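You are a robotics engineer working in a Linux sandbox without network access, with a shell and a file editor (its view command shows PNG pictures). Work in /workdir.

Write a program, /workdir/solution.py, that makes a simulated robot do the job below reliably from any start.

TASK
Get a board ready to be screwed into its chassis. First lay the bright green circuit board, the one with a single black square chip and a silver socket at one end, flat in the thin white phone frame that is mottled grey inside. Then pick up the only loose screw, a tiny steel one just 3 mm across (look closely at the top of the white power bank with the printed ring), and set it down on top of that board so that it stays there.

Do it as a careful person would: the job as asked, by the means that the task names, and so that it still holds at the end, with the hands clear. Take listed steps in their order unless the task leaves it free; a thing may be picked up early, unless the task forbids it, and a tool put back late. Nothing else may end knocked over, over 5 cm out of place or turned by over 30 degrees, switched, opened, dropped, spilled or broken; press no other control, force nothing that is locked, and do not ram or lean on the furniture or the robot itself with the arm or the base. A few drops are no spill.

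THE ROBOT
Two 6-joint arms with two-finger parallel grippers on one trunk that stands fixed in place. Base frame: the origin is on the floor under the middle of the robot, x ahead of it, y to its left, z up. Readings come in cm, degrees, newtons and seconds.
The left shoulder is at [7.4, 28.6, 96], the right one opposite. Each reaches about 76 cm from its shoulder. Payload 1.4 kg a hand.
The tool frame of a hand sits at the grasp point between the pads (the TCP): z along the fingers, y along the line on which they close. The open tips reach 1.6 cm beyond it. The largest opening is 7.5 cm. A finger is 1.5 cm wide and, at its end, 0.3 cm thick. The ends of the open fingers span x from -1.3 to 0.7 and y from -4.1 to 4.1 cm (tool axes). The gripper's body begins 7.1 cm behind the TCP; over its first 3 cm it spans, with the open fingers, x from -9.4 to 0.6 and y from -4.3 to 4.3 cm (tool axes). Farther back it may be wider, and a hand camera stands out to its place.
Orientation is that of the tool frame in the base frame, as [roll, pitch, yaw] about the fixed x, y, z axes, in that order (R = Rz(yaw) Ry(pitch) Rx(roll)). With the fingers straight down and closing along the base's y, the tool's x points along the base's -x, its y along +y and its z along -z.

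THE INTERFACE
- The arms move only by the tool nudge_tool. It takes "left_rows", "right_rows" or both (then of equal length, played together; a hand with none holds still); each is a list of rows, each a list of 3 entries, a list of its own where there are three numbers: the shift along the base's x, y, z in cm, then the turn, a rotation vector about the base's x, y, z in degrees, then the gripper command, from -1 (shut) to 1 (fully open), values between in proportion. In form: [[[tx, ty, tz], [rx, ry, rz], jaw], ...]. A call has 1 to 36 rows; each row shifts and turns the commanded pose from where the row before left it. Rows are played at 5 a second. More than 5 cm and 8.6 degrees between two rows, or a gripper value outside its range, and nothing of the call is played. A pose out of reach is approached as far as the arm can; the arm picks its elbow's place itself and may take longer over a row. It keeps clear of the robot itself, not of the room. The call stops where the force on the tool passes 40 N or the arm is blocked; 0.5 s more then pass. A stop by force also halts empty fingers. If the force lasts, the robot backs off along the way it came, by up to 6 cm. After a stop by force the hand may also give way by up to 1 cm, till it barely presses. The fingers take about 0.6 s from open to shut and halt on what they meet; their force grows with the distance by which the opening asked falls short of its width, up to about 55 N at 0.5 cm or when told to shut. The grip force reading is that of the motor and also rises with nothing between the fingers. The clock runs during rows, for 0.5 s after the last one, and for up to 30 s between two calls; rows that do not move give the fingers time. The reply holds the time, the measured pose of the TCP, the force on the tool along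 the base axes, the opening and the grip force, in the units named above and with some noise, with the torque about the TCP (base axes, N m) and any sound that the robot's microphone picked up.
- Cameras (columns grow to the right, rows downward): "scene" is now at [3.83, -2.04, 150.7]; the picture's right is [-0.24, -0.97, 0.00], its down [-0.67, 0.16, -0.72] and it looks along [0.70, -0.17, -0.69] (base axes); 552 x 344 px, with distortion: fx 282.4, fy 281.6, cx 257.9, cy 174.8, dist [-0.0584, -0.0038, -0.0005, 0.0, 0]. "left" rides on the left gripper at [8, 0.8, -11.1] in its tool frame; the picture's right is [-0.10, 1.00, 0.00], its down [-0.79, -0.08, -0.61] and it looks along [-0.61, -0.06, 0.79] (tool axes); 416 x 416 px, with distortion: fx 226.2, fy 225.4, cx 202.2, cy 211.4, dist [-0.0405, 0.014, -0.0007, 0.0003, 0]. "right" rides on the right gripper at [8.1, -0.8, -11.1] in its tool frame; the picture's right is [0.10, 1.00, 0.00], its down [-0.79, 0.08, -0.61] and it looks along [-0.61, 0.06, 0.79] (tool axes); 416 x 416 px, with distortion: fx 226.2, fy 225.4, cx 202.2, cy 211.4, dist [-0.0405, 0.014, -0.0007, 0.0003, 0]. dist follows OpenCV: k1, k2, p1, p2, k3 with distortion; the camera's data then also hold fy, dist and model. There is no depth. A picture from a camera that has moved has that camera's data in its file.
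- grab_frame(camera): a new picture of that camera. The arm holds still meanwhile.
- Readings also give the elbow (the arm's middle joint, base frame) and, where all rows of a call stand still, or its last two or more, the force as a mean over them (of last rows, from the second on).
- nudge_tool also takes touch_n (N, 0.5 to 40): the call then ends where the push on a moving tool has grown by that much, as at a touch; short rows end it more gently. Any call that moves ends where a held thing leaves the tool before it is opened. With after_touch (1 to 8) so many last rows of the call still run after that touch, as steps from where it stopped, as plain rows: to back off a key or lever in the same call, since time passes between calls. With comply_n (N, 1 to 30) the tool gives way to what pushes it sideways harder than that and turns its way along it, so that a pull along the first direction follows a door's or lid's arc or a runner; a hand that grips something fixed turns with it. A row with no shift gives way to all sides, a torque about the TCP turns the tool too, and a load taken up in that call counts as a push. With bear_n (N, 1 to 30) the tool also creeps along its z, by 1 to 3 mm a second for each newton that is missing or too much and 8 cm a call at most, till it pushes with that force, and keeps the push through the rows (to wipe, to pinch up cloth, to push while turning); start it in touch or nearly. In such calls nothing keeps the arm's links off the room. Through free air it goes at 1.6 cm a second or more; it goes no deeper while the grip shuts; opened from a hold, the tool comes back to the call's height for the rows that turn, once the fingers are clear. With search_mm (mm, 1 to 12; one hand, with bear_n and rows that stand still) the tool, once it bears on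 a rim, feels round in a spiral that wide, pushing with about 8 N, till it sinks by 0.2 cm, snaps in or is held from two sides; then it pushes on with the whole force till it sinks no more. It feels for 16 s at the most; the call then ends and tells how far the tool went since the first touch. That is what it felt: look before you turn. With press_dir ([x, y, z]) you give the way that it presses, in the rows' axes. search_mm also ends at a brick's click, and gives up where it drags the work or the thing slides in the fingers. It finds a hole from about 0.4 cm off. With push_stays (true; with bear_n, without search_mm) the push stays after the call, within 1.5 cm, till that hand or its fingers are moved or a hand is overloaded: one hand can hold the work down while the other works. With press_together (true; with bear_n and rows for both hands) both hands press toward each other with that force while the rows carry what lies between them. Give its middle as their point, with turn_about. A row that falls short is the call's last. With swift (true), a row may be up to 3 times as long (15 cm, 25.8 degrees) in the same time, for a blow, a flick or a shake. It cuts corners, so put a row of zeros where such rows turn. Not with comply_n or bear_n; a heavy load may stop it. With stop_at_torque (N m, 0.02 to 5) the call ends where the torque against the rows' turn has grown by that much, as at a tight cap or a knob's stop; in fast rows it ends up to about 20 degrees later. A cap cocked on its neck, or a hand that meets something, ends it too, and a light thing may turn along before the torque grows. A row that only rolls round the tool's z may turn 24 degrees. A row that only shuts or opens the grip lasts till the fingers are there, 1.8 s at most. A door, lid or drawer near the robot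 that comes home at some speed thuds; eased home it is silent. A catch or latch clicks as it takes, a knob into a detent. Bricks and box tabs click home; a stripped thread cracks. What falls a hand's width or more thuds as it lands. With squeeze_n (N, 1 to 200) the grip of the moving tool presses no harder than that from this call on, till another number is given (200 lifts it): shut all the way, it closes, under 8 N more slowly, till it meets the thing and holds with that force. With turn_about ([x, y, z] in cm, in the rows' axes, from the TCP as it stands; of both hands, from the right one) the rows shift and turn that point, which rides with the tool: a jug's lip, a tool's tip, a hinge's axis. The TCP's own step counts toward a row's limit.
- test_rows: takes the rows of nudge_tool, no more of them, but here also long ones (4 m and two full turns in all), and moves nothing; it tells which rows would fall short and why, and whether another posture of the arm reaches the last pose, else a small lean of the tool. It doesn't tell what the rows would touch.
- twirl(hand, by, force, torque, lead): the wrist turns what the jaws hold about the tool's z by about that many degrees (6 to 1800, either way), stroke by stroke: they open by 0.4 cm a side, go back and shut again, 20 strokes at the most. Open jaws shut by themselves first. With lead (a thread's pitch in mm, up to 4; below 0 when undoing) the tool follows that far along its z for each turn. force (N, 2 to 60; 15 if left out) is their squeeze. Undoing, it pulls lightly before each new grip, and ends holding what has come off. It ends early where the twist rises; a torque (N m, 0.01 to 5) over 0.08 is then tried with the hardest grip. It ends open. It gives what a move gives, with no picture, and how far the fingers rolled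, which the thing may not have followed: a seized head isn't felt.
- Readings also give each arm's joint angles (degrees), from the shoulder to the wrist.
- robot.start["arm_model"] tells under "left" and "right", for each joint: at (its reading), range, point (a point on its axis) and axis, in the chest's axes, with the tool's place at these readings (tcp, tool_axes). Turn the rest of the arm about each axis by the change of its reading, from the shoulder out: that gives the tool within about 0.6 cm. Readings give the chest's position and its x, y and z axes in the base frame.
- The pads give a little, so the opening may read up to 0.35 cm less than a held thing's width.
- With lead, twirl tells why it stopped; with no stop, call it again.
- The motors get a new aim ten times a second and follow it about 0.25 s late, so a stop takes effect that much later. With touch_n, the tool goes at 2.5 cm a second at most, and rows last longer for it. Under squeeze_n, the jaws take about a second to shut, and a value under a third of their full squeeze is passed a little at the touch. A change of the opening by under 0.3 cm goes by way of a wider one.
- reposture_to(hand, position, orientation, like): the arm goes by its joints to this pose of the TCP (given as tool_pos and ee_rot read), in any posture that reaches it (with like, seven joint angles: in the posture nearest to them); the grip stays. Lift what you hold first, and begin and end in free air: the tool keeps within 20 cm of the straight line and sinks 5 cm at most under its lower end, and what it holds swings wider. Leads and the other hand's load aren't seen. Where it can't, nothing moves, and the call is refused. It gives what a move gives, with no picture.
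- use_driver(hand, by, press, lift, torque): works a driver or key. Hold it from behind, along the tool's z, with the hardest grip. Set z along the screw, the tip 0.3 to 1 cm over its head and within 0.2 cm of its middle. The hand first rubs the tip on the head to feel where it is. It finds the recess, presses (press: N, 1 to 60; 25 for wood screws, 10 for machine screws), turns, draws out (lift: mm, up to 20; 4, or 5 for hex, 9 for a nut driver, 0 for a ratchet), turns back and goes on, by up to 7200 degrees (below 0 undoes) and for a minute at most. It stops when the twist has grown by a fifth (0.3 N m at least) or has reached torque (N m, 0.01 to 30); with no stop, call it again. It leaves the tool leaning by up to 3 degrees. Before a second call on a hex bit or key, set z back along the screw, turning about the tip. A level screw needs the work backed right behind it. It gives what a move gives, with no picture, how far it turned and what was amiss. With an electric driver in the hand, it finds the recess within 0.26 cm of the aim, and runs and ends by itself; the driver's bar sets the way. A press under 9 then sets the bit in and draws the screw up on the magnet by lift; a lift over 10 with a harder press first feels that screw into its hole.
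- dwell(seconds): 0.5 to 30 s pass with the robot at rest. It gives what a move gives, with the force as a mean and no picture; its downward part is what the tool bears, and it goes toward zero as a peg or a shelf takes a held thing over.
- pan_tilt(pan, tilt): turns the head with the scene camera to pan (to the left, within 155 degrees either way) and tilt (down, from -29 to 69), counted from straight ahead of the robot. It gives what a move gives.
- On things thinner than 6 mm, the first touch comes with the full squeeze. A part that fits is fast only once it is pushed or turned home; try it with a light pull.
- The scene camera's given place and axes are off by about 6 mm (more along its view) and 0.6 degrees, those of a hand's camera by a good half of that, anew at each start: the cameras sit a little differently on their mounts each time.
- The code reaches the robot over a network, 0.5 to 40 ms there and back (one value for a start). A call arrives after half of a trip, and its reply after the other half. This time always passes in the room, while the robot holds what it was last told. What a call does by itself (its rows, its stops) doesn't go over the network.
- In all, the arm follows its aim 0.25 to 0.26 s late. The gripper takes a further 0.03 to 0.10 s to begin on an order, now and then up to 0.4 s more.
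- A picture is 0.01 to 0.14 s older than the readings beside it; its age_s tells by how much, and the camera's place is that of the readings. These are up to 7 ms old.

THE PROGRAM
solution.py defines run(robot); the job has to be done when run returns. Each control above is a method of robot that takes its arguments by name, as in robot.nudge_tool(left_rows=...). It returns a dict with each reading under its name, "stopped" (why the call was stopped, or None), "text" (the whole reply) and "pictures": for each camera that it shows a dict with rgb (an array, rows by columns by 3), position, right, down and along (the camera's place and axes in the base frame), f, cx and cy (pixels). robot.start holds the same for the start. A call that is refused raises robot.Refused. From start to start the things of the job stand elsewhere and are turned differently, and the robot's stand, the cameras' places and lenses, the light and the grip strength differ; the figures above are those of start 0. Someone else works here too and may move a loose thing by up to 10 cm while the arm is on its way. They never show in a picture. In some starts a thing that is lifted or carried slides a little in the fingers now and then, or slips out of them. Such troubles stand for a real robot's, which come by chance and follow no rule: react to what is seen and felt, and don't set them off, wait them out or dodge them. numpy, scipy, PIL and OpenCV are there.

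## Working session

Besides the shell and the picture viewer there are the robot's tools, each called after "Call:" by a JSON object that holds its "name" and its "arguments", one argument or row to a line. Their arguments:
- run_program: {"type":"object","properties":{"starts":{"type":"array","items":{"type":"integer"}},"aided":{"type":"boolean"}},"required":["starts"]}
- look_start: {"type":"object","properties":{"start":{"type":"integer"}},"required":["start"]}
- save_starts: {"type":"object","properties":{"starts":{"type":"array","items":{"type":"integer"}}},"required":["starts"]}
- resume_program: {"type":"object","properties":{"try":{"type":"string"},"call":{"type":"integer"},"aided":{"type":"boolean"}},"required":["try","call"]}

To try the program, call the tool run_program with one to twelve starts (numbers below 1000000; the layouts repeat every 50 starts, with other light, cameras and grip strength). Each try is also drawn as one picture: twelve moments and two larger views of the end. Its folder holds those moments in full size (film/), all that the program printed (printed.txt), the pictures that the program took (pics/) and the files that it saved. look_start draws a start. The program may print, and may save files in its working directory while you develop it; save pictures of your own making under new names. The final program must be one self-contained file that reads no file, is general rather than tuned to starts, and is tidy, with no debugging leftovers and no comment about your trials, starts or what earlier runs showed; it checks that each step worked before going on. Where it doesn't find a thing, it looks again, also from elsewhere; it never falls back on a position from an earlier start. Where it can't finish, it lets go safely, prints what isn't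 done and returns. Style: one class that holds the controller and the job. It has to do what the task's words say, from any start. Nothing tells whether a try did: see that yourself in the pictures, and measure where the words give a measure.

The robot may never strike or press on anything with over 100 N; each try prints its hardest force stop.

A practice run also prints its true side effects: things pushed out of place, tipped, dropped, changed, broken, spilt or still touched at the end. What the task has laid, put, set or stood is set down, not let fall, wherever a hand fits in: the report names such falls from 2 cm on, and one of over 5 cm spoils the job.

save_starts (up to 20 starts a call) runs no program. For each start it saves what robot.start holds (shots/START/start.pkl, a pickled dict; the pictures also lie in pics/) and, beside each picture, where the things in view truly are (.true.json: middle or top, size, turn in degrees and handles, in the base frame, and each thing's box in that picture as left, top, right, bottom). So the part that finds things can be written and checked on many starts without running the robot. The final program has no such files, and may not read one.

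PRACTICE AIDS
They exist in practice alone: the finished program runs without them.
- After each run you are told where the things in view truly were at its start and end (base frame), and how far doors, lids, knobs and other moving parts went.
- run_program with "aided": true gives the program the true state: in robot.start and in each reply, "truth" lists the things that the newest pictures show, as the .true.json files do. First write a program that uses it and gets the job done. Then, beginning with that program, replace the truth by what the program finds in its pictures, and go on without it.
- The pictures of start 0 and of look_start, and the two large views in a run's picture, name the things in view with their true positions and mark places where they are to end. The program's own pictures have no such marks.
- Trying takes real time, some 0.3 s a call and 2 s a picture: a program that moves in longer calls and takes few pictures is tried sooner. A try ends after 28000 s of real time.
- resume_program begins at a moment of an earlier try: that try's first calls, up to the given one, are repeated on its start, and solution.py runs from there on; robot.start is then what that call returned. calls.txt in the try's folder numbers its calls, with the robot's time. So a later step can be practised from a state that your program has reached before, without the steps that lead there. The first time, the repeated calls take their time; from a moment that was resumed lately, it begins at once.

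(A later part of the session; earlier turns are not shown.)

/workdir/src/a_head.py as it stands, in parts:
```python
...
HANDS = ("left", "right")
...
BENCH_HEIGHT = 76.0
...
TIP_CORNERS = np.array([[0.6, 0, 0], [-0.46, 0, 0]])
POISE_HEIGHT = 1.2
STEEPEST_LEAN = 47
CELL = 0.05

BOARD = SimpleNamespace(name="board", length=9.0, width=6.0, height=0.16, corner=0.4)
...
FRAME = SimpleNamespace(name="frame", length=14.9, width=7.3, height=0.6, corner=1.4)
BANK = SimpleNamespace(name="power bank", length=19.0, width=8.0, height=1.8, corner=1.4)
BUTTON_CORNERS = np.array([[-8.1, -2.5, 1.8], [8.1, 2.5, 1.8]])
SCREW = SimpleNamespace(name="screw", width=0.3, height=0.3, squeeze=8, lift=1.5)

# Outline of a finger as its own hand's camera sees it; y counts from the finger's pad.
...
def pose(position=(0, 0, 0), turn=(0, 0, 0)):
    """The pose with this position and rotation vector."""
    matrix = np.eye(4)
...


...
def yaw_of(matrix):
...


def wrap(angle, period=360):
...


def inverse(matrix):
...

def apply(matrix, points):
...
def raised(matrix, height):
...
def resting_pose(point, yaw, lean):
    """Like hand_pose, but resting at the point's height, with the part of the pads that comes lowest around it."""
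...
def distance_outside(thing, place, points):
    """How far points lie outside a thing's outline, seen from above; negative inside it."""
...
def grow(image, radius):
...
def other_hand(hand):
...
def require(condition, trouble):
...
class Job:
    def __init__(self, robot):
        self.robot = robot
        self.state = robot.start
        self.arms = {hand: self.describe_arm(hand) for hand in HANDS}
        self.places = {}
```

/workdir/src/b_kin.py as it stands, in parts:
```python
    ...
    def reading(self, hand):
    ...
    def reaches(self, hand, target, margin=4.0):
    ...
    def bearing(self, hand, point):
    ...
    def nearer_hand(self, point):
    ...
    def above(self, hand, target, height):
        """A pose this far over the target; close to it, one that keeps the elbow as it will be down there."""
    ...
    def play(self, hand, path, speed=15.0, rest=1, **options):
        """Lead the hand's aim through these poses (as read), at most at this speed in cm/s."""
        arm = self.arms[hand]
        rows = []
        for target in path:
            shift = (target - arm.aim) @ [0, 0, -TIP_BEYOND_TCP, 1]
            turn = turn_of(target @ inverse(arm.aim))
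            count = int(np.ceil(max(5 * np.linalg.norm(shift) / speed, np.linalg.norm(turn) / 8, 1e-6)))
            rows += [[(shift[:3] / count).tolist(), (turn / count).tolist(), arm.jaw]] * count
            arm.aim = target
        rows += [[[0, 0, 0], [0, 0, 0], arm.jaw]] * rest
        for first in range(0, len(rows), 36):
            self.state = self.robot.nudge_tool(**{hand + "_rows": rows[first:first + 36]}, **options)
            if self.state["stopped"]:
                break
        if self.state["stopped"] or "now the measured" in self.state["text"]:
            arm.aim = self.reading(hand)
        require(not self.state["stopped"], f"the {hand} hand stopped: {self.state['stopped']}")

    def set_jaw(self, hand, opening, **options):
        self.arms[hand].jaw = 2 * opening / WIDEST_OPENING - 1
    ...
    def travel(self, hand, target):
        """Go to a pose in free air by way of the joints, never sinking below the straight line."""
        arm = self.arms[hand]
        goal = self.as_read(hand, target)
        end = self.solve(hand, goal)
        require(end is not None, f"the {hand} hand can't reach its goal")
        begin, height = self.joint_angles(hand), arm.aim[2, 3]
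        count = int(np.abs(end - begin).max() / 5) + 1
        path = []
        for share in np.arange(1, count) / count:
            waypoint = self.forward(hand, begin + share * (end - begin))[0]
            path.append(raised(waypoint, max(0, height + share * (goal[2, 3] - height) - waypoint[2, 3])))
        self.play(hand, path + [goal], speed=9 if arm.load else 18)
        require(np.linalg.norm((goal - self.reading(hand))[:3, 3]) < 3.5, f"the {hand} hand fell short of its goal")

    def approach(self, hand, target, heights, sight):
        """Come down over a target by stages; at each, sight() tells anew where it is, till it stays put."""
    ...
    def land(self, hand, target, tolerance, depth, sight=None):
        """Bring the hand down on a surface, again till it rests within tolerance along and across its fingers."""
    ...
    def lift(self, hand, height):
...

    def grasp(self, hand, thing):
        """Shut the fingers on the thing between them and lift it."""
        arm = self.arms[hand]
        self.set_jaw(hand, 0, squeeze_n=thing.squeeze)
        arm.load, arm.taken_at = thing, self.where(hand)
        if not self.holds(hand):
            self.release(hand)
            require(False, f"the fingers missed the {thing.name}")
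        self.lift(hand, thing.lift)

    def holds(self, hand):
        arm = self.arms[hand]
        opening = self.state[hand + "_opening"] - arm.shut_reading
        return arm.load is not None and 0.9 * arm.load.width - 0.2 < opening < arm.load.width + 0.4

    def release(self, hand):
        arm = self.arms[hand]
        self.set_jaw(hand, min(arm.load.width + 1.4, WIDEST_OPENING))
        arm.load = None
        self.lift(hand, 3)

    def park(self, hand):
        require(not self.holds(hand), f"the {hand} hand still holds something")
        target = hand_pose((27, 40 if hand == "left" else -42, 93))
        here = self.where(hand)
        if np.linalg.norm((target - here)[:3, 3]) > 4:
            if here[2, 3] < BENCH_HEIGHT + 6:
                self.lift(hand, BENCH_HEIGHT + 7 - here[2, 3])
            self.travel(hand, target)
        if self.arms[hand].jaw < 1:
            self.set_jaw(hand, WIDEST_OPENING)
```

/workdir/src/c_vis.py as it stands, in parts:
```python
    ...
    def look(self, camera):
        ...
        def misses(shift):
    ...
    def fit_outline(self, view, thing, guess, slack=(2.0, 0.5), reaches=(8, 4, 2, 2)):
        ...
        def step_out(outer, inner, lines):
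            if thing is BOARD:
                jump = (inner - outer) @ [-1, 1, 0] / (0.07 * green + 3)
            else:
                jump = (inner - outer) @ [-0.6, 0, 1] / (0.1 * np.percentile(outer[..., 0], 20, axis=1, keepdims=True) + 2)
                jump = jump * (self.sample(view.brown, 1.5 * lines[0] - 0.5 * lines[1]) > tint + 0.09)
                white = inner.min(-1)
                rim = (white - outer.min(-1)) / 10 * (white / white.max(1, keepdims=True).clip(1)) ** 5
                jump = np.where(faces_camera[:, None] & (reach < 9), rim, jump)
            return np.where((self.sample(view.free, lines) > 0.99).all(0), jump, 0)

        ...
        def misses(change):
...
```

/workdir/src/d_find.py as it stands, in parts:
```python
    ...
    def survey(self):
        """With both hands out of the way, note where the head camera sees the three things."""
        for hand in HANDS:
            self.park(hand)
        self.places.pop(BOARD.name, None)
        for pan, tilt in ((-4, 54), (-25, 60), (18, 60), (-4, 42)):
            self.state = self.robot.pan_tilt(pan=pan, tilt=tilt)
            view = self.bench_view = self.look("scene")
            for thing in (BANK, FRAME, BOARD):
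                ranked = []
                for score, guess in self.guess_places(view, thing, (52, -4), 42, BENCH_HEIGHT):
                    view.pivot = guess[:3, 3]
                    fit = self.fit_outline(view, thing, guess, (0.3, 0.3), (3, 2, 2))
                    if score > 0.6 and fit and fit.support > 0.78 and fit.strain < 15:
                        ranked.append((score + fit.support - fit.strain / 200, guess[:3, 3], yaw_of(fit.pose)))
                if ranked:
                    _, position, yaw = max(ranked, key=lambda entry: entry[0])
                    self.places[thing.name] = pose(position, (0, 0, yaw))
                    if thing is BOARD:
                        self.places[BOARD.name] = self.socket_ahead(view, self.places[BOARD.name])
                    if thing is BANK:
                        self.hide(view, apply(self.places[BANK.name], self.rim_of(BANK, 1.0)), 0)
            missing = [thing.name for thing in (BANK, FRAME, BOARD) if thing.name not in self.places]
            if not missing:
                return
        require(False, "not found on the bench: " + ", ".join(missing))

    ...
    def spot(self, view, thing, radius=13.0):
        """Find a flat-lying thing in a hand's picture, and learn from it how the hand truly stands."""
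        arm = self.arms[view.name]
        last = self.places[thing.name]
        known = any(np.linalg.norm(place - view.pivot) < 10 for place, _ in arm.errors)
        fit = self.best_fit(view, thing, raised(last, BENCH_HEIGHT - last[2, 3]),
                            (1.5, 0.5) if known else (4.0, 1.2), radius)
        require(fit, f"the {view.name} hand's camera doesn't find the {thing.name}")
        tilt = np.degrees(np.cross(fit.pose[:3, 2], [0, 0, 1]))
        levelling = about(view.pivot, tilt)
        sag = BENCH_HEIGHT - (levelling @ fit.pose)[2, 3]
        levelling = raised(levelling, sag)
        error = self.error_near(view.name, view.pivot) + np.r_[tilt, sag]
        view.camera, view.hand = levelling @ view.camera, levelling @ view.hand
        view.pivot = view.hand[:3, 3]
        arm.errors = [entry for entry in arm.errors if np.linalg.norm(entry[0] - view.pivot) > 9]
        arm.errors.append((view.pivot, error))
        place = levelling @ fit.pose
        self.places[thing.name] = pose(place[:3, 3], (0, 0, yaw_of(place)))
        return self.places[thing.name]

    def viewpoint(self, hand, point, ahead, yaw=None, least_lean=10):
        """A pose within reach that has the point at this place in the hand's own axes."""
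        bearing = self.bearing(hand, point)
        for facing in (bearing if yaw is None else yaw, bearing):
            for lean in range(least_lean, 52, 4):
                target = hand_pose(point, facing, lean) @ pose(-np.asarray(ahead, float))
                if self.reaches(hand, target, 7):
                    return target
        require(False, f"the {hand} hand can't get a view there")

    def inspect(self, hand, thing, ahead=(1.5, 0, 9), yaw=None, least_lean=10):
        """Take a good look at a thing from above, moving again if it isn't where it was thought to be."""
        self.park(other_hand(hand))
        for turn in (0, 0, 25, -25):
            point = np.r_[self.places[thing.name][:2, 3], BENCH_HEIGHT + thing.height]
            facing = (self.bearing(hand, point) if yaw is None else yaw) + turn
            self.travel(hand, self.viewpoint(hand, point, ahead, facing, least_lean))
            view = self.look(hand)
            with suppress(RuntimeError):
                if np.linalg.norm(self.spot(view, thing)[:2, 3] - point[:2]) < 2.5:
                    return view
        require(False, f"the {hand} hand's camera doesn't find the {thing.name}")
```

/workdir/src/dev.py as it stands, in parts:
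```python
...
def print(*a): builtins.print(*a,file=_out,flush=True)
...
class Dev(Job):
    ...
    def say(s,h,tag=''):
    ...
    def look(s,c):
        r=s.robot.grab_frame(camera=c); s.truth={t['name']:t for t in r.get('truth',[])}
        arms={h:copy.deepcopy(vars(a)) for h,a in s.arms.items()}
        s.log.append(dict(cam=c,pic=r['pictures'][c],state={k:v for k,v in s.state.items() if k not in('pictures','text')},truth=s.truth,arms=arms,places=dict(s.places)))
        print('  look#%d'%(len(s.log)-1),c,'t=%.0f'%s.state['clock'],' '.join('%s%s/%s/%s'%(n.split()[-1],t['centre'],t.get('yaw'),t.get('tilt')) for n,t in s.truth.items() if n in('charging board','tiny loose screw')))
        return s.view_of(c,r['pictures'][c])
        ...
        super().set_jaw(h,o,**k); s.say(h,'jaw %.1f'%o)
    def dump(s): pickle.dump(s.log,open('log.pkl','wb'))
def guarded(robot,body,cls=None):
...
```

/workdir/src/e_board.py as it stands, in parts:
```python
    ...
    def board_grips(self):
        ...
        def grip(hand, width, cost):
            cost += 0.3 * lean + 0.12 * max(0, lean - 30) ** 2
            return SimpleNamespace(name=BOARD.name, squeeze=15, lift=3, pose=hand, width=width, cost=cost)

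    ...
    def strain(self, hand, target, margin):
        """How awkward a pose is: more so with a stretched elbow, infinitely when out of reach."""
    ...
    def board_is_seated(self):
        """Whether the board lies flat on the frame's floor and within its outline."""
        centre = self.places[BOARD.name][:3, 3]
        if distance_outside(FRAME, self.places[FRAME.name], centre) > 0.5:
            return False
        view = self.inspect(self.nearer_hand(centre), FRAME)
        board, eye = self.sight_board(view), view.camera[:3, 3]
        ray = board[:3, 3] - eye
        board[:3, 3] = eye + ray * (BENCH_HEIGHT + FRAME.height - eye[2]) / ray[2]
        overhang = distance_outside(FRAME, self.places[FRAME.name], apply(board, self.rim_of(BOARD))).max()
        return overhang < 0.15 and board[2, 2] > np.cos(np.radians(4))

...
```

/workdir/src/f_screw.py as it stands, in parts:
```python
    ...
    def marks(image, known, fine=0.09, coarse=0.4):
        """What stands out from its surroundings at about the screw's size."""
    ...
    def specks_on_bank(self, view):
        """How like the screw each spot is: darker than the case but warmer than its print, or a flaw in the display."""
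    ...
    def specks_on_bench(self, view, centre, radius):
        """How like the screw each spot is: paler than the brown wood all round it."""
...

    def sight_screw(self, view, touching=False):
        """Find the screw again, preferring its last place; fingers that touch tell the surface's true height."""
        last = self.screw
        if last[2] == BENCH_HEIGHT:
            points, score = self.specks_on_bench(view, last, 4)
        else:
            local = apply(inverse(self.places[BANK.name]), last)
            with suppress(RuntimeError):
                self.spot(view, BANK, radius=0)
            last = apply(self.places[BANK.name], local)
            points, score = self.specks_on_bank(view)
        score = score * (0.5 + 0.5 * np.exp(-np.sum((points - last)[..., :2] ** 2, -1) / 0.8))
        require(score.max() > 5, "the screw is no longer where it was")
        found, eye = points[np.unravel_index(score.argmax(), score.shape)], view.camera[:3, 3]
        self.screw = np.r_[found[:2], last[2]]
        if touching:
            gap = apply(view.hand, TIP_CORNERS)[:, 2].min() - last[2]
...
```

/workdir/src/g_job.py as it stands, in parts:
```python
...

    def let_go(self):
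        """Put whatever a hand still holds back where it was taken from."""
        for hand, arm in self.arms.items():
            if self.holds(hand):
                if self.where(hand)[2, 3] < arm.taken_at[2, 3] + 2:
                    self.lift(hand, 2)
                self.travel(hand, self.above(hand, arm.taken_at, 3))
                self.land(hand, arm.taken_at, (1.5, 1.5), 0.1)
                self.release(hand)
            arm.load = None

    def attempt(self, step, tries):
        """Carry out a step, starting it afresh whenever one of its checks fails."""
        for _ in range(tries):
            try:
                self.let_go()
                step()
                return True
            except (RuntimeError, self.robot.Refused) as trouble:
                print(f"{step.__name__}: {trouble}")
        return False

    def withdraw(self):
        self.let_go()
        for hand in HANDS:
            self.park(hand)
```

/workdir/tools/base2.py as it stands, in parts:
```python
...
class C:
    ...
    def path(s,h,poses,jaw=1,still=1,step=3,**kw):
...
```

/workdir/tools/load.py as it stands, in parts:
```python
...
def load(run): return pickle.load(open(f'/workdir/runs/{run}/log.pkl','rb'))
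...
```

```bash
cd /workdir && cp -r src src_old2 && python3 - <<'E'
import re
def sub(f,a,b,n=1):
    s=open(f).read(); assert s.count(a)>=1,(f,a); open(f,'w').write(s.replace(a,b) if n==0 else s.replace(a,b,n))
A,B,C,D,E_='src/a_head.py','src/b_kin.py','src/c_vis.py','src/d_find.py','src/e_board.py'
sub(A,'POISE_HEIGHT = 1.2\n','POISE_HEIGHT = 1.2\nCARRY_HEIGHT = 79.6\n')
sub(A,'SCREW = SimpleNamespace(name="screw", width=0.3, height=0.3, squeeze=8, lift=1.5)\n',
 'SCREW = SimpleNamespace(name="screw", width=0.3, height=0.3, squeeze=8, opening=3.0)\n'
 '# Spots on the board for the screw, each with a cost; the plain field before the socket is best.\n'
 'SCREW_SPOTS = {(2, 0): 0, (2.1, 1.2): 1, (2.1, -1.2): 1, (0, 0): 2, (-0.3, 1.4): 3, (-0.3, -1.4): 3, (-2.6, 0): 5}\n')
sub(A,'''        self.places = {}
''','''        self.places = {}
        self.frame_view = self.before_screw = None
        self.screw, self.support, self.misses = None, BANK, []
''')
sub(B,'''        if self.state["stopped"] or "now the measured" in self.state["text"]:
            arm.aim = self.reading(hand)
''','''        if self.state["stopped"] or "now the measured" in self.state["text"]:
            arm.aim = self.reading(hand)
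        if "left the tool" in self.state["text"]:
            arm.load = None
''')
sub(B,'''        """Go to a pose in free air by way of the joints, never sinking below the straight line."""''',
'''        """Go to a pose in free air by way of the joints, not under the straight line, nor over it with a load."""''')
sub(B,'''            path.append(raised(waypoint, max(0, height + share * (goal[2, 3] - height) - waypoint[2, 3])))
        self.play(hand, path + [goal], speed=9 if arm.load else 18)''',
'''            lack = height + share * (goal[2, 3] - height) - waypoint[2, 3]
            path.append(raised(waypoint, lack if arm.load else max(0, lack)))
        self.play(hand, path + [goal], speed=9 if arm.load else 18, rest=3)''')
sub(B,'''    def grasp(self, hand, thing):''','''    def rise(self, hand, height=CARRY_HEIGHT):
        lack = height - self.where(hand)[2, 3]
        if lack > 0.5:
            self.lift(hand, lack)

    def grasp(self, hand, thing):''')
sub(B,'        self.lift(hand, thing.lift)\n','        self.rise(hand)\n')
sub(B,'''        return arm.load is not None and 0.9 * arm.load.width - 0.2 < opening < arm.load.width + 0.4''',
'''        return (arm.load is not None and self.state[hand + "_finger_force"] > 1.5
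                and 0.93 * arm.load.width - 0.38 < opening < arm.load.width + 0.4)''')
sub(B,'''        arm.load = None
        self.lift(hand, 3)''','''        arm.load = None
        self.lift(hand, 3)''')
sub(B,'''        here = self.where(hand)
        if np.linalg.norm((target - here)[:3, 3]) > 4:
            if here[2, 3] < BENCH_HEIGHT + 6:
                self.lift(hand, BENCH_HEIGHT + 7 - here[2, 3])
''','''        if np.linalg.norm((target - self.where(hand))[:3, 3]) > 4:
            self.rise(hand, BENCH_HEIGHT + 7)
''')
sub(C,'''                jump = (inner - outer) @ [-0.6, 0, 1] / (0.1 * np.percentile(outer[..., 0], 20, axis=1, keepdims=True) + 2)
''','''                wood = np.percentile(outer[..., 0], 20, axis=1, keepdims=True)
                jump = (inner - outer) @ [-0.6, 0, 1] / (0.1 * wood + 2)
''')
sub(D,'view = self.bench_view = self.look("scene")','view = self.look("scene")')
sub(E_,'squeeze=15, lift=3, pose=hand','squeeze=15, pose=hand')
sub(E_,'''        view = self.inspect(self.nearer_hand(centre), FRAME)
''','''        view = self.frame_view = self.inspect(self.nearer_hand(centre), FRAME, (1.5, 0, 7))
''')
s=open('src/f_screw.py').read()
s=s[:s.index('    def sight_screw')]
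s+='''    def specks_in_frame(self, thing):
        """How like the screw each spot of the board or the frame is: changed since before the screw was touched."""
        images, known = [], True
        for view, places in (self.before_screw, (self.frame_view, self.places)):
            place = places[thing.name]
            chart = self.chart(view, raised(place, thing.height), thing.length, thing.width)
            known &= chart.known & (distance_outside(thing, place, chart.points) < -0.15)
            if thing is FRAME:
                known &= distance_outside(BOARD, places[BOARD.name], chart.points) > 0.2
            images.append(chart.red)
        before, after = (self.marks(image, known, 0.08, 0.6) for image in images)
        warp = np.eye(2, 3, dtype=np.float32)
        with suppress(cv2.error):
            warp = cv2.findTransformECC(after, before, warp, cv2.MOTION_AFFINE)[1]
        before = cv2.warpAffine(before, warp, before.shape[::-1], flags=cv2.INTER_LINEAR | cv2.WARP_INVERSE_MAP)
        change = np.maximum(after - grow(before, 0.1), -after - grow(-before, 0.1))
        return chart.points, 60 * change * ~grow(~known, 0.1)

    def search_bank(self, along):
        bank = self.places[BANK.name]
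        hand, facing = self.nearer_hand(bank[:3, 3]), wrap(yaw_of(bank) - 90, 180)
        self.inspect(hand, BANK, (1.5, 0, 7), facing, 18)
        ahead = apply(pose(self.places[BANK.name][:3, 3], (0, 0, facing)), (5, along, BANK.height + 3))
        self.travel(hand, resting_pose(ahead, facing + 2 * along, 34))
        view = self.look(hand)
        self.spot(view, BANK, radius=0)
        yield BANK, *self.specks_on_bank(view)

    def search_frame(self, _):
        require(self.board_is_seated(), "the board has left its seat")
        for thing in (BOARD, FRAME):
            yield thing, *self.specks_in_frame(thing)

    def search_bench(self, point):
        hand = self.nearer_hand(point)
        self.park(other_hand(hand))
        self.travel(hand, self.viewpoint(hand, point, (1.5, 0, 7), least_lean=18))
        yield None, *self.specks_on_bench(self.look(hand), point, 7.5)

    def find_screw(self):
        """Search outward from where the screw was last, till a speck leaves no doubt; else take the likeliest."""
        def gap(thing, point):
            return distance_outside(thing, self.places[thing.name], point)

        searches = [(gap(BANK, self.screw) + abs(along) / 10, self.search_bank, along) for along in (0, -5, 5)]
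        if self.support is not BANK or self.misses:
            searches.append((gap(FRAME, self.screw), self.search_frame, None))
        for step in itertools.product(range(-33, 34, 11), repeat=2):
            point = np.r_[self.screw[:2] + step, BENCH_HEIGHT]
            if min(np.hypot(*step), gap(BANK, point) + 5, gap(FRAME, point) + 5) < 16:
                searches.append((np.hypot(*step) + 1, self.search_bench, point))
        best, found = 5, None
        for _, search, where in sorted(searches, key=lambda entry: entry[0]):
            with suppress(RuntimeError):
                for support, points, score in search(where):
                    for miss in self.misses:
                        score = score * np.where(np.linalg.norm((points - miss)[..., :2], axis=-1) < 0.7, 0.75, 1)
                    if score.max() > best:
                        best, found = score.max(), (points[np.unravel_index(score.argmax(), score.shape)], support)
            if best > 10:
                break
        require(found, "the screw is nowhere to be seen")
        point, self.support = found
        self.screw = np.r_[point[:2], BENCH_HEIGHT + (self.support.height if self.support else 0)]

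    def sight_screw(self, view, touching=False):
        """Find the screw again close to its last place; fingers that touch tell the surface's true height."""
        if self.support:
            local = apply(inverse(self.places[self.support.name]), self.screw)
            with suppress(RuntimeError):
                self.spot(view, self.support, radius=0)
            self.screw = apply(self.places[self.support.name], local)
        if self.support is FRAME:
            return self.screw
        points, score = self.specks_on_bank(view) if self.support else self.specks_on_bench(view, self.screw, 4)
        distance = np.linalg.norm((points - self.screw)[..., :2], axis=-1)
        score = score * (0.5 + 0.5 * np.exp(-distance ** 2 / 0.8)) * (distance < 3.5)
        require(score.max() > 5, "the screw is no longer where it was")
        found, eye = points[np.unravel_index(score.argmax(), score.shape)], view.camera[:3, 3]
        self.screw = np.r_[found[:2], self.screw[2]]
        if touching:
            gap = apply(view.hand, TIP_CORNERS)[:, 2].min() - self.screw[2]
            found = found + (eye - found) * gap / (eye - found)[2]
        return np.r_[found[:2], self.screw[2]]

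    # ------------------------------------------------------------------ moving the screw

    def crowding(self, target):
        """How far the open fingertips intrude on the bank's button or, down on the bench, on the things there."""
        tips = apply(target, list(itertools.product((-0.5, 0.7), np.linspace(-0.6, 0.6, 7) * SCREW.opening, [0])))
        gaps = [np.linalg.norm((tips - corner)[:, :2], axis=1) - 0.8
                for corner in apply(self.places[BANK.name], BUTTON_CORNERS)]
        gaps += [distance_outside(thing, self.places[thing.name], tips) for thing in (BANK, FRAME)
                 if distance_outside(thing, self.places[thing.name], target[:3, 3]) > 0]
        return max(0, 0.4 - np.min(gaps))

    def stance(self, hand, point, least_lean=14):
        """The easiest way for the fingertips to rest around a point, and its cost."""
        best = SimpleNamespace(cost=np.inf, lean=np.inf)
        for cost, turn, lean in sorted((0.3 * lean + abs(turn) / 10, turn, lean) for turn in range(-90, 91, 15)
                                       for lean in range(least_lean, STEEPEST_LEAN, 2)):
            yaw = self.bearing(hand, point) + turn
            target = resting_pose(point, yaw, lean)
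            cost += 40 * self.crowding(target)
            if cost < best.cost:
                cost += self.strain(hand, target, 3)
                if cost < best.cost:
                    best = SimpleNamespace(cost=cost, yaw=yaw, lean=lean)
        return best

    def plan_screw(self):
        """The hand that takes the screw, the thing that it is put at, and the spot in that thing's axes."""
        plans = []
        for hand in HANDS:
            pick = self.stance(hand, self.screw)
            for spot, cost in SCREW_SPOTS.items():
                spot = np.r_[spot, BOARD.height]
                point = apply(self.places[BOARD.name], spot)
                if self.reaches(hand, resting_pose(point, self.bearing(hand, point), STEEPEST_LEAN - 1), 5):
                    cost += pick.cost + self.stance(hand, point).cost + 4 * max(0, pick.lean - 36)
                    plans.append((cost, hand, BOARD, spot))
        hand = self.nearer_hand(self.screw)
        for end in (1, -1):
            spot = np.array([end * (BANK.length / 2 + 5), 0, 0])
            point = apply(self.places[BANK.name], spot)
            if self.nearer_hand(self.places[BOARD.name][:3, 3]) != hand:
                plans.append((45 + self.stance(other_hand(hand), point).cost, hand, BANK, spot))
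        plans = [plan for plan in plans if plan[0] < np.inf]
        require(plans, "no hand both reaches the screw and the board")
        return min(plans, key=lambda plan: plan[0])[1:]

    def sight_spot(self, view, thing, spot):
        """Where a spot of the board or the bank is; the board is followed by way of the frame that it lies in."""
        if thing is BOARD:
            seat = inverse(self.places[FRAME.name]) @ self.places[BOARD.name]
            self.places[BOARD.name] = self.spot(view, FRAME) @ seat
        else:
            self.spot(view, thing)
        return apply(self.places[thing.name], spot)

    def pick_screw(self, hand, least_lean):
        """Close in by sight till the fingertips rest on either side of the screw, lift it and see that it is gone."""
        def sight(touching=False):
            return resting_pose(self.sight_screw(self.look(hand), touching), stance.yaw, stance.lean)

        stance = self.stance(hand, self.screw, least_lean)
        require(stance.cost < np.inf, "the screw is out of reach")
        self.set_jaw(hand, SCREW.opening)
        if self.support:
            local = apply(inverse(self.places[self.support.name]), self.screw)
            self.inspect(hand, self.support, (1.5, 0, 7), least_lean=18)
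            self.screw = apply(self.places[self.support.name], local)
        self.misses.append(self.screw)
        target = self.approach(hand, resting_pose(self.screw, stance.yaw, stance.lean), (3,), sight)
        self.land(hand, target, (0.2, 0.5), 0.8, lambda: sight(True))
        require(self.crowding(self.where(hand)) < 0.6 or not self.support, "the fingers are too near the button")
        self.set_jaw(hand, 0.9)
        self.grasp(hand, SCREW)
        self.look(hand)
        self.misses.pop()
        return stance.lean

    def put_screw(self, hand, thing, spot, least_lean):
        """Carry the screw low over the bench, set the fingertips down on the spot and let go."""
        def sight():
            return resting_pose(self.sight_spot(self.look(hand), thing, spot), stance.yaw, stance.lean)

        point = apply(self.places[thing.name], spot)
        stance = self.stance(hand, point, least_lean)
        require(stance.cost < np.inf, "the place for the screw is out of reach")
        target = self.approach(hand, resting_pose(point, stance.yaw, stance.lean), (2.5,), sight)
        self.land(hand, target, (0.6, 0.6), 0.8)
        self.release(hand)

    def move_screw(self):
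        hand, thing, spot = self.plan_screw()
        point = self.sight_spot(self.inspect(hand, FRAME if thing is BOARD else BANK), thing, spot) \\
            if thing is not BOARD else None
        if thing is BOARD:
            seat = inverse(self.places[FRAME.name]) @ self.places[BOARD.name]
            self.inspect(hand, FRAME)
            self.places[BOARD.name] = self.places[FRAME.name] @ seat
        point = apply(self.places[thing.name], spot)
        lean = self.pick_screw(hand, max(14, min(30, self.stance(hand, point).lean - 14)))
        try:
            self.put_screw(hand, thing, spot, max(14, lean - 10))
        finally:
            if not self.holds(hand):
                self.screw, self.support = self.where(hand)[:3, 3], None

    def set_screw(self):
        if self.before_screw is None:
            self.before_screw = self.frame_view, dict(self.places)
            self.screw = self.places[BANK.name][:3, 3]
        for _ in range(3):
            self.find_screw()
            if self.support is BOARD:
                return
            self.move_screw()
        require(False, "the screw keeps ending up elsewhere")
'''
open('src/f_screw.py','w').write(s)
E
```

```text
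(no output)
```

```bash
cd /workdir && python3 - <<'E'
def sub(f,a,b):
    s=open(f).read(); assert s.count(a)==1,(f,a,s.count(a)); open(f,'w').write(s.replace(a,b))
A,B,C,D,E_,F,G='src/a_head.py','src/b_kin.py','src/c_vis.py','src/d_find.py','src/e_board.py','src/f_screw.py','src/g_job.py'
sub(A,'''        self.frame_view = self.before_screw = None
        self.screw, self.support, self.misses = None, BANK, []
''','''        self.frame_view = self.bare_view = None
        self.screw, self.support, self.misses = None, None, []
''')
sub(D,'''        self.places[thing.name] = pose(place[:3, 3], (0, 0, yaw_of(place)))
        return self.places[thing.name]
''','''        self.shift_thing(thing, pose(place[:3, 3], (0, 0, yaw_of(place))))
        return self.places[thing.name]

    def shift_thing(self, thing, place):
        """Note a thing's new place; what lies on it goes along."""
        last = self.places[thing.name]
        if thing is self.support:
            self.screw = apply(place @ inverse(last), self.screw)
        if thing is FRAME and distance_outside(FRAME, last, self.places[BOARD.name][:3, 3]) < 0:
            self.places[BOARD.name] = place @ inverse(last) @ self.places[BOARD.name]
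        self.places[thing.name] = place
''')
sub(E_,'''        view = self.frame_view = self.inspect(self.nearer_hand(centre), FRAME, (1.5, 0, 7))
''','''        view = self.inspect(self.bare_view.name if self.bare_view else self.nearer_hand(centre), FRAME)
''')
sub(E_,'''        overhang = distance''','''        self.frame_view, view.places = view, dict(self.places)
        overhang = distance''')
sub(D,'def inspect(self, hand, thing, ahead=(1.5, 0, 9), yaw=None, least_lean=10):','def inspect(self, hand, thing, yaw=None, least_lean=14):')
sub(D,'self.viewpoint(hand, point, ahead, facing, least_lean)','self.viewpoint(hand, point, facing, least_lean)')
sub(D,'''    def viewpoint(self, hand, point, ahead, yaw=None, least_lean=10):
        """A pose within reach that has the point at this place in the hand's own axes."""''','''    def viewpoint(self, hand, point, yaw=None, least_lean=18):
        """A pose within reach that has the point well in view, a little way ahead of the fingers."""''')
sub(D,'@ pose(-np.asarray(ahead, float))','@ pose((-1.5, 0, -8))')
s=open(F).read()
s=s[:s.index('    def specks_in_frame')]
s+='''    def specks_in_frame(self, thing):
        """How like the screw each spot of the board or the frame is: changed since before the screw was touched."""
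        images, known = [], True
        for view in (self.bare_view, self.frame_view):
            place = view.places[thing.name]
            chart = self.chart(view, raised(place, thing.height), thing.length, thing.width)
            known &= chart.known & (distance_outside(thing, place, chart.points) < -0.15)
            if thing is FRAME:
                known &= distance_outside(BOARD, view.places[BOARD.name], chart.points) > 0.2
            images.append(chart.red)
        before, after = (self.marks(image, known, 0.08, 0.6) for image in images)
        warp = np.eye(2, 3, dtype=np.float32)
        with suppress(cv2.error):
            warp = cv2.findTransformECC(after, before, warp, cv2.MOTION_AFFINE)[1]
        before = cv2.warpAffine(before, warp, before.shape[::-1], flags=cv2.INTER_LINEAR | cv2.WARP_INVERSE_MAP)
        change = np.maximum(after - grow(before, 0.1), -after - grow(-before, 0.1))
        return chart.points, 60 * change * ~grow(~known, 0.1)

    def search_bank(self, along):
        bank = self.places[BANK.name]
        hand, facing = self.nearer_hand(bank[:3, 3]), wrap(yaw_of(bank) - 90, 180)
        self.inspect(hand, BANK, facing, 18)
        ahead = apply(pose(self.places[BANK.name][:3, 3], (0, 0, facing)), (5, along, BANK.height + 3))
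        self.travel(hand, resting_pose(ahead, facing + 2 * along, 34))
        view = self.look(hand)
        self.spot(view, BANK, radius=0)
        yield BANK, *self.specks_on_bank(view)

    def search_frame(self, _):
        require(self.board_is_seated(), "the board has left its seat")
        for thing in (BOARD, FRAME):
            yield thing, *self.specks_in_frame(thing)

    def search_bench(self, point):
        hand = self.nearer_hand(point)
        self.park(other_hand(hand))
        self.travel(hand, self.viewpoint(hand, point))
        yield None, *self.specks_on_bench(self.look(hand), point, 7.5)

    def find_screw(self):
        """Search outward from where the screw was last, till a speck leaves no doubt; else take the likeliest."""
        def gap(thing, point):
            return distance_outside(thing, self.places[thing.name], point)

        last = self.screw if self.bare_view else self.places[BANK.name][:3, 3]
        searches = [(gap(BANK, last) + abs(along) / 10, self.search_bank, along) for along in (0, -5, 5)]
        if self.bare_view:
            searches.append((gap(FRAME, last), self.search_frame, None))
        for step in itertools.product(range(-33, 34, 11), repeat=2):
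            point = np.r_[last[:2] + step, BENCH_HEIGHT]
            if min(np.hypot(*step), gap(BANK, point) + 5, gap(FRAME, point) + 5) < 16:
                searches.append((np.hypot(*step) + 1, self.search_bench, point))
        best, found = 5, None
        for _, search, where in sorted(searches, key=lambda entry: entry[0]):
            with suppress(RuntimeError):
                for support, points, score in search(where):
                    for miss in self.misses:
                        score = score * np.where(np.linalg.norm((points - miss)[..., :2], axis=-1) < 0.7, 0.75, 1)
                    if score.max() > best:
                        best, found = score.max(), (points[np.unravel_index(score.argmax(), score.shape)], support)
            if best > 10:
                break
        require(found, "the screw is nowhere to be seen")
        point, self.support = found
        self.screw = np.r_[point[:2], BENCH_HEIGHT + (self.support.height if self.support else 0)]

    def sight_screw(self, view, touching=False):
        """Find the screw again close to its last place; fingers that touch tell the surface's true height."""
        if self.support:
            with suppress(RuntimeError):
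                self.spot(view, self.support, radius=0)
        if self.support is FRAME:
            return self.screw
        points, score = self.specks_on_bank(view) if self.support else self.specks_on_bench(view, self.screw, 4)
        distance = np.linalg.norm((points - self.screw)[..., :2], axis=-1)
        score = score * (0.5 + 0.5 * np.exp(-distance ** 2 / 0.8)) * (distance < 3.5)
        require(score.max() > 5, "the screw is no longer where it was")
        found, eye = points[np.unravel_index(score.argmax(), score.shape)], view.camera[:3, 3]
        self.screw = np.r_[found[:2], self.screw[2]]
        if touching:
            gap = apply(view.hand, TIP_CORNERS)[:, 2].min() - self.screw[2]
            found = found + (eye - found) * gap / (eye - found)[2]
        return np.r_[found[:2], self.screw[2]]

    # ------------------------------------------------------------------ moving the screw

    def crowding(self, target):
        """How far the open fingertips intrude on the bank's button or, down on the bench, on the things there."""
        tips = apply(target, list(itertools.product((-0.5, 0.7), np.linspace(-0.6, 0.6, 7) * SCREW.opening, [0])))
        gaps = [np.linalg.norm((tips - corner)[:, :2], axis=1) - 0.8
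                for corner in apply(self.places[BANK.name], BUTTON_CORNERS)]
        gaps += [distance_outside(thing, self.places[thing.name], tips) for thing in (BANK, FRAME)
                 if distance_outside(thing, self.places[thing.name], target[:3, 3]) > 0]
        return max(0, 0.4 - np.min(gaps))

    def stance(self, hand, point, least_lean=14):
        """The easiest way for the fingertips to rest around a point, and its cost."""
        best = SimpleNamespace(cost=np.inf, lean=np.inf)
        if not self.reaches(hand, resting_pose(point, self.bearing(hand, point), STEEPEST_LEAN), 3):
            return best
        for cost, turn, lean in sorted((0.3 * lean + abs(turn) / 10, turn, lean) for turn in range(-90, 91, 15)
                                       for lean in range(least_lean, STEEPEST_LEAN, 2)):
            yaw = self.bearing(hand, point) + turn
            target = resting_pose(point, yaw, lean)
            cost += 40 * self.crowding(target)
            if cost < best.cost:
                cost += self.strain(hand, target, 3)
                if cost < best.cost:
                    best = SimpleNamespace(cost=cost, yaw=yaw, lean=lean)
        return best

    def plan_screw(self):
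        """The hand that takes the screw and where it puts it: on the board, or by the bank for the other hand."""
        picks = {hand: self.stance(hand, self.screw) for hand in HANDS}
        plans = []
        for hand, (spot, cost) in itertools.product(HANDS, SCREW_SPOTS.items()):
            put = self.stance(hand, apply(self.places[BOARD.name], (*spot, BOARD.height)))
            cost += put.cost + min(picks[hand].cost + 3 * max(0, picks[hand].lean - 34), 40)
            plans.append((cost, hand, (*spot, BOARD.height), put.lean))
        cost, hand, spot, lean = min(plans)
        require(cost < np.inf, "the board is out of reach")
        if picks[hand].lean <= 40 or picks[other_hand(hand)].lean > 30:
            return hand, BOARD, spot, lean
        ends = [(end * (BANK.length / 2 + 5), 0, 0) for end in (1, -1)]
        spot = min(ends, key=lambda end: self.stance(hand, apply(self.places[BANK.name], end)).cost)
        return other_hand(hand), BANK, spot, 0

    def pick_screw(self, hand, least_lean):
        """Close in by sight till the fingertips rest on either side of the screw, and lift it."""
        def sight(touching=False):
            return resting_pose(self.sight_screw(self.look(hand), touching), stance.yaw, stance.lean)

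        if self.support:
            self.inspect(hand, self.support)
        stance = self.stance(hand, self.screw, least_lean)
        require(stance.cost < np.inf, "the screw is out of reach")
        self.misses.append(self.screw)
        self.set_jaw(hand, SCREW.opening)
        target = self.approach(hand, resting_pose(self.screw, stance.yaw, stance.lean), (3,), sight)
        require(self.crowding(target) < 0.8, "the fingers have no room around the screw")
        self.land(hand, target, (0.2, 0.5), 0.8, lambda: sight(True))
        self.set_jaw(hand, 0.9)
        self.grasp(hand, SCREW)
        self.look(hand)
        self.misses.pop()
        return stance.lean

    def put_screw(self, hand, thing, spot, least_lean):
        """Carry the screw low over the bench, set the fingertips down on a spot in a thing's axes and let go."""
        def target():
            return resting_pose(apply(self.places[thing.name], spot), stance.yaw, stance.lean)

        def sight():
            with suppress(RuntimeError):
                self.spot(self.look(hand), FRAME if thing is BOARD else thing)
            return target()

        stance = self.stance(hand, apply(self.places[thing.name], spot), least_lean)
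        require(stance.cost < np.inf, "the place for the screw is out of reach")
        self.land(hand, self.approach(hand, target(), (2.5,), sight), (0.6, 0.6), 0.8)
        self.release(hand)

    def move_screw(self):
        hand, thing, spot, lean = self.plan_screw()
        if thing is BOARD and hand != self.frame_view.name:
            self.inspect(hand, FRAME)
        self.bare_view = self.bare_view or self.frame_view
        lean = self.pick_screw(hand, max(14, lean - 16))
        try:
            self.put_screw(hand, thing, spot, max(14, lean - 10))
        finally:
            if not self.holds(hand):
                self.screw, self.support = self.where(hand)[:3, 3], None

    def set_screw(self):
        for _ in range(3):
            self.find_screw()
            if self.support is BOARD:
                return
            self.move_screw()
        require(False, "the screw keeps ending up elsewhere")
'''
open(F,'w').write(s)
s=open(G).read()
s=s[:s.index('    def let_go')]
s+='''    def let_go(self):
        """Put whatever a hand still holds back where it was taken from, and lift the hands off the work."""
        for hand, arm in self.arms.items():
            self.rise(hand)
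            if self.holds(hand):
                self.travel(hand, self.above(hand, arm.taken_at, 3))
                self.land(hand, arm.taken_at, (1.5, 1.5), 0.1)
                self.release(hand)
            arm.load = None

    def withdraw(self):
        self.let_go()
        for hand in HANDS:
            self.park(hand)

    def attempt(self, steps, tries):
        """Carry out steps in order, starting afresh whenever a check fails; tells how many are done."""
        for _ in range(tries):
            done = 0
            try:
                self.let_go()
                for step in steps:
                    step()
                    done += 1
                break
            except (RuntimeError, self.robot.Refused) as trouble:
                print(f"Starting afresh: {trouble}.")
        return done

    def run(self):
        self.attempt([self.get_ready], 3)
        done = self.attempt([self.lay_board, self.set_screw], 20)
        for part in ("the board isn't laid in the frame", "the screw isn't set on the board")[done:]:
            print(f"Not done: {part}.")
        self.attempt([self.withdraw], 3)
'''
open(G,'w').write(s)
s=open('src/dev.py').read()
s=s.replace("places=dict(s.places)))","places=dict(s.places),screw=s.screw,support=s.support and s.support.name))")
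s=s.replace("    def dump(s):",'''    def plan_screw(s):
        t=time.process_time(); p=super().plan_screw(); print('PLAN',p[0],p[1].name,p[2:],'%.1fs'%(time.process_time()-t)); return p
    def find_screw(s):
        super().find_screw(); print('FOUND',s.screw,s.support and s.support.name)
    def peaks(s,tag,r):
        P,S=r; S=S.copy(); o=[]
        for k in range(3):
            i=np.unravel_index(S.argmax(),S.shape); o.append('%.1f@%s'%(S[i],np.round(P[i][:2],1))); S[np.linalg.norm(P-P[i],axis=-1)<.8]=0
        print('    specks',tag,*o); return r
    def specks_on_bank(s,*a): return s.peaks('bank',super().specks_on_bank(*a))
    def specks_on_bench(s,*a): return s.peaks('wood',super().specks_on_bench(*a))
    def specks_in_frame(s,t): return s.peaks(t.name,super().specks_in_frame(t))
    def pick_screw(s,h,l):
        r=super().pick_screw(h,l); s.say(h,'PICKED lean %d'%r); return r
    def dump(s):''')
open('src/dev.py','w').write(s)
open('/tmp/t5.py','w').write('def run(robot): guarded(robot,lambda j:j.run())\n')
E
./build.sh src/dev.py /tmp/t5.py && awk 'length>120' src/[a-g]*.py
```

```text
        print('   ',tag,h[0],'true',w[:3,3],'lag',(r-a.aim)[:3,3],np.round(turn_of(r@inverse(a.aim)),1),'F',L.get(h+'_mean force',L[h+'_ft_force']),'op',L[h+'_opening'],L[h+'_finger_force'],L['stopped'] or '',L['clock'])
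        s.log.append(dict(cam=c,pic=r['pictures'][c],state={k:v for k,v in s.state.items() if k not in('pictures','text')},truth=s.truth,arms=arms,places=dict(s.places),screw=s.screw,support=s.support and s.support.name))
        print('  look#%d'%(len(s.log)-1),c,'t=%.0f'%s.state['clock'],' '.join('%s%s/%s/%s'%(n.split()[-1],t['centre'],t.get('yaw'),t.get('tilt')) for n,t in s.truth.items() if n in('charging board','tiny loose screw')))
        print('    spot',thing.name,p[:3,3],'%.1f'%yaw_of(p),'err',s.error_near(view.name,view.pivot),'q',s.joint_angles(view.name))
        t=time.process_time(); p=super().plan_board(*a); g=p[1].pose; print('plan',p[0],'w',p[1].width,g[:3,3],'face %.0f lean %.0f'%(np.degrees(np.arctan2(-g[0,1],g[1,1])),np.degrees(np.arccos(-g[2,2]))),'%.1fs'%(time.process_time()-t)); return p
        super().land(h,T,*a,**k); w=s.where(h); s.say(h,'landed miss %s %s'%((w-T)[:3,3],np.round(turn_of(w@inverse(T)),1)))
        finally: print('    trace z-floor/aim-floor',' '.join('%.2f/%.2f'%(z-floor,a-floor) for z,a in s.trace)); s.trace=None
        r=super().board_is_seated(); m=inverse(s.places['frame'])@s.places['board']; print('    seated',r,m[:3,3],yaw_of(m)); return r
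            x=[l for l in s.state['text'].splitlines() if not l.startswith(('left_','right_','clock','chest','head','left joints','right joints','truth'))]
        t=time.process_time(); p=super().plan_screw(); print('PLAN',p[0],p[1].name,p[2:],'%.1fs'%(time.process_time()-t)); return p
            i=np.unravel_index(S.argmax(),S.shape); o.append('%.1f@%s'%(S[i],np.round(P[i][:2],1))); S[np.linalg.norm(P-P[i],axis=-1)<.8]=0
        return min(ends, key=lambda end: np.median(self.sample(view.rgb[..., 1], self.project(view, apply(end, patch)))))
```

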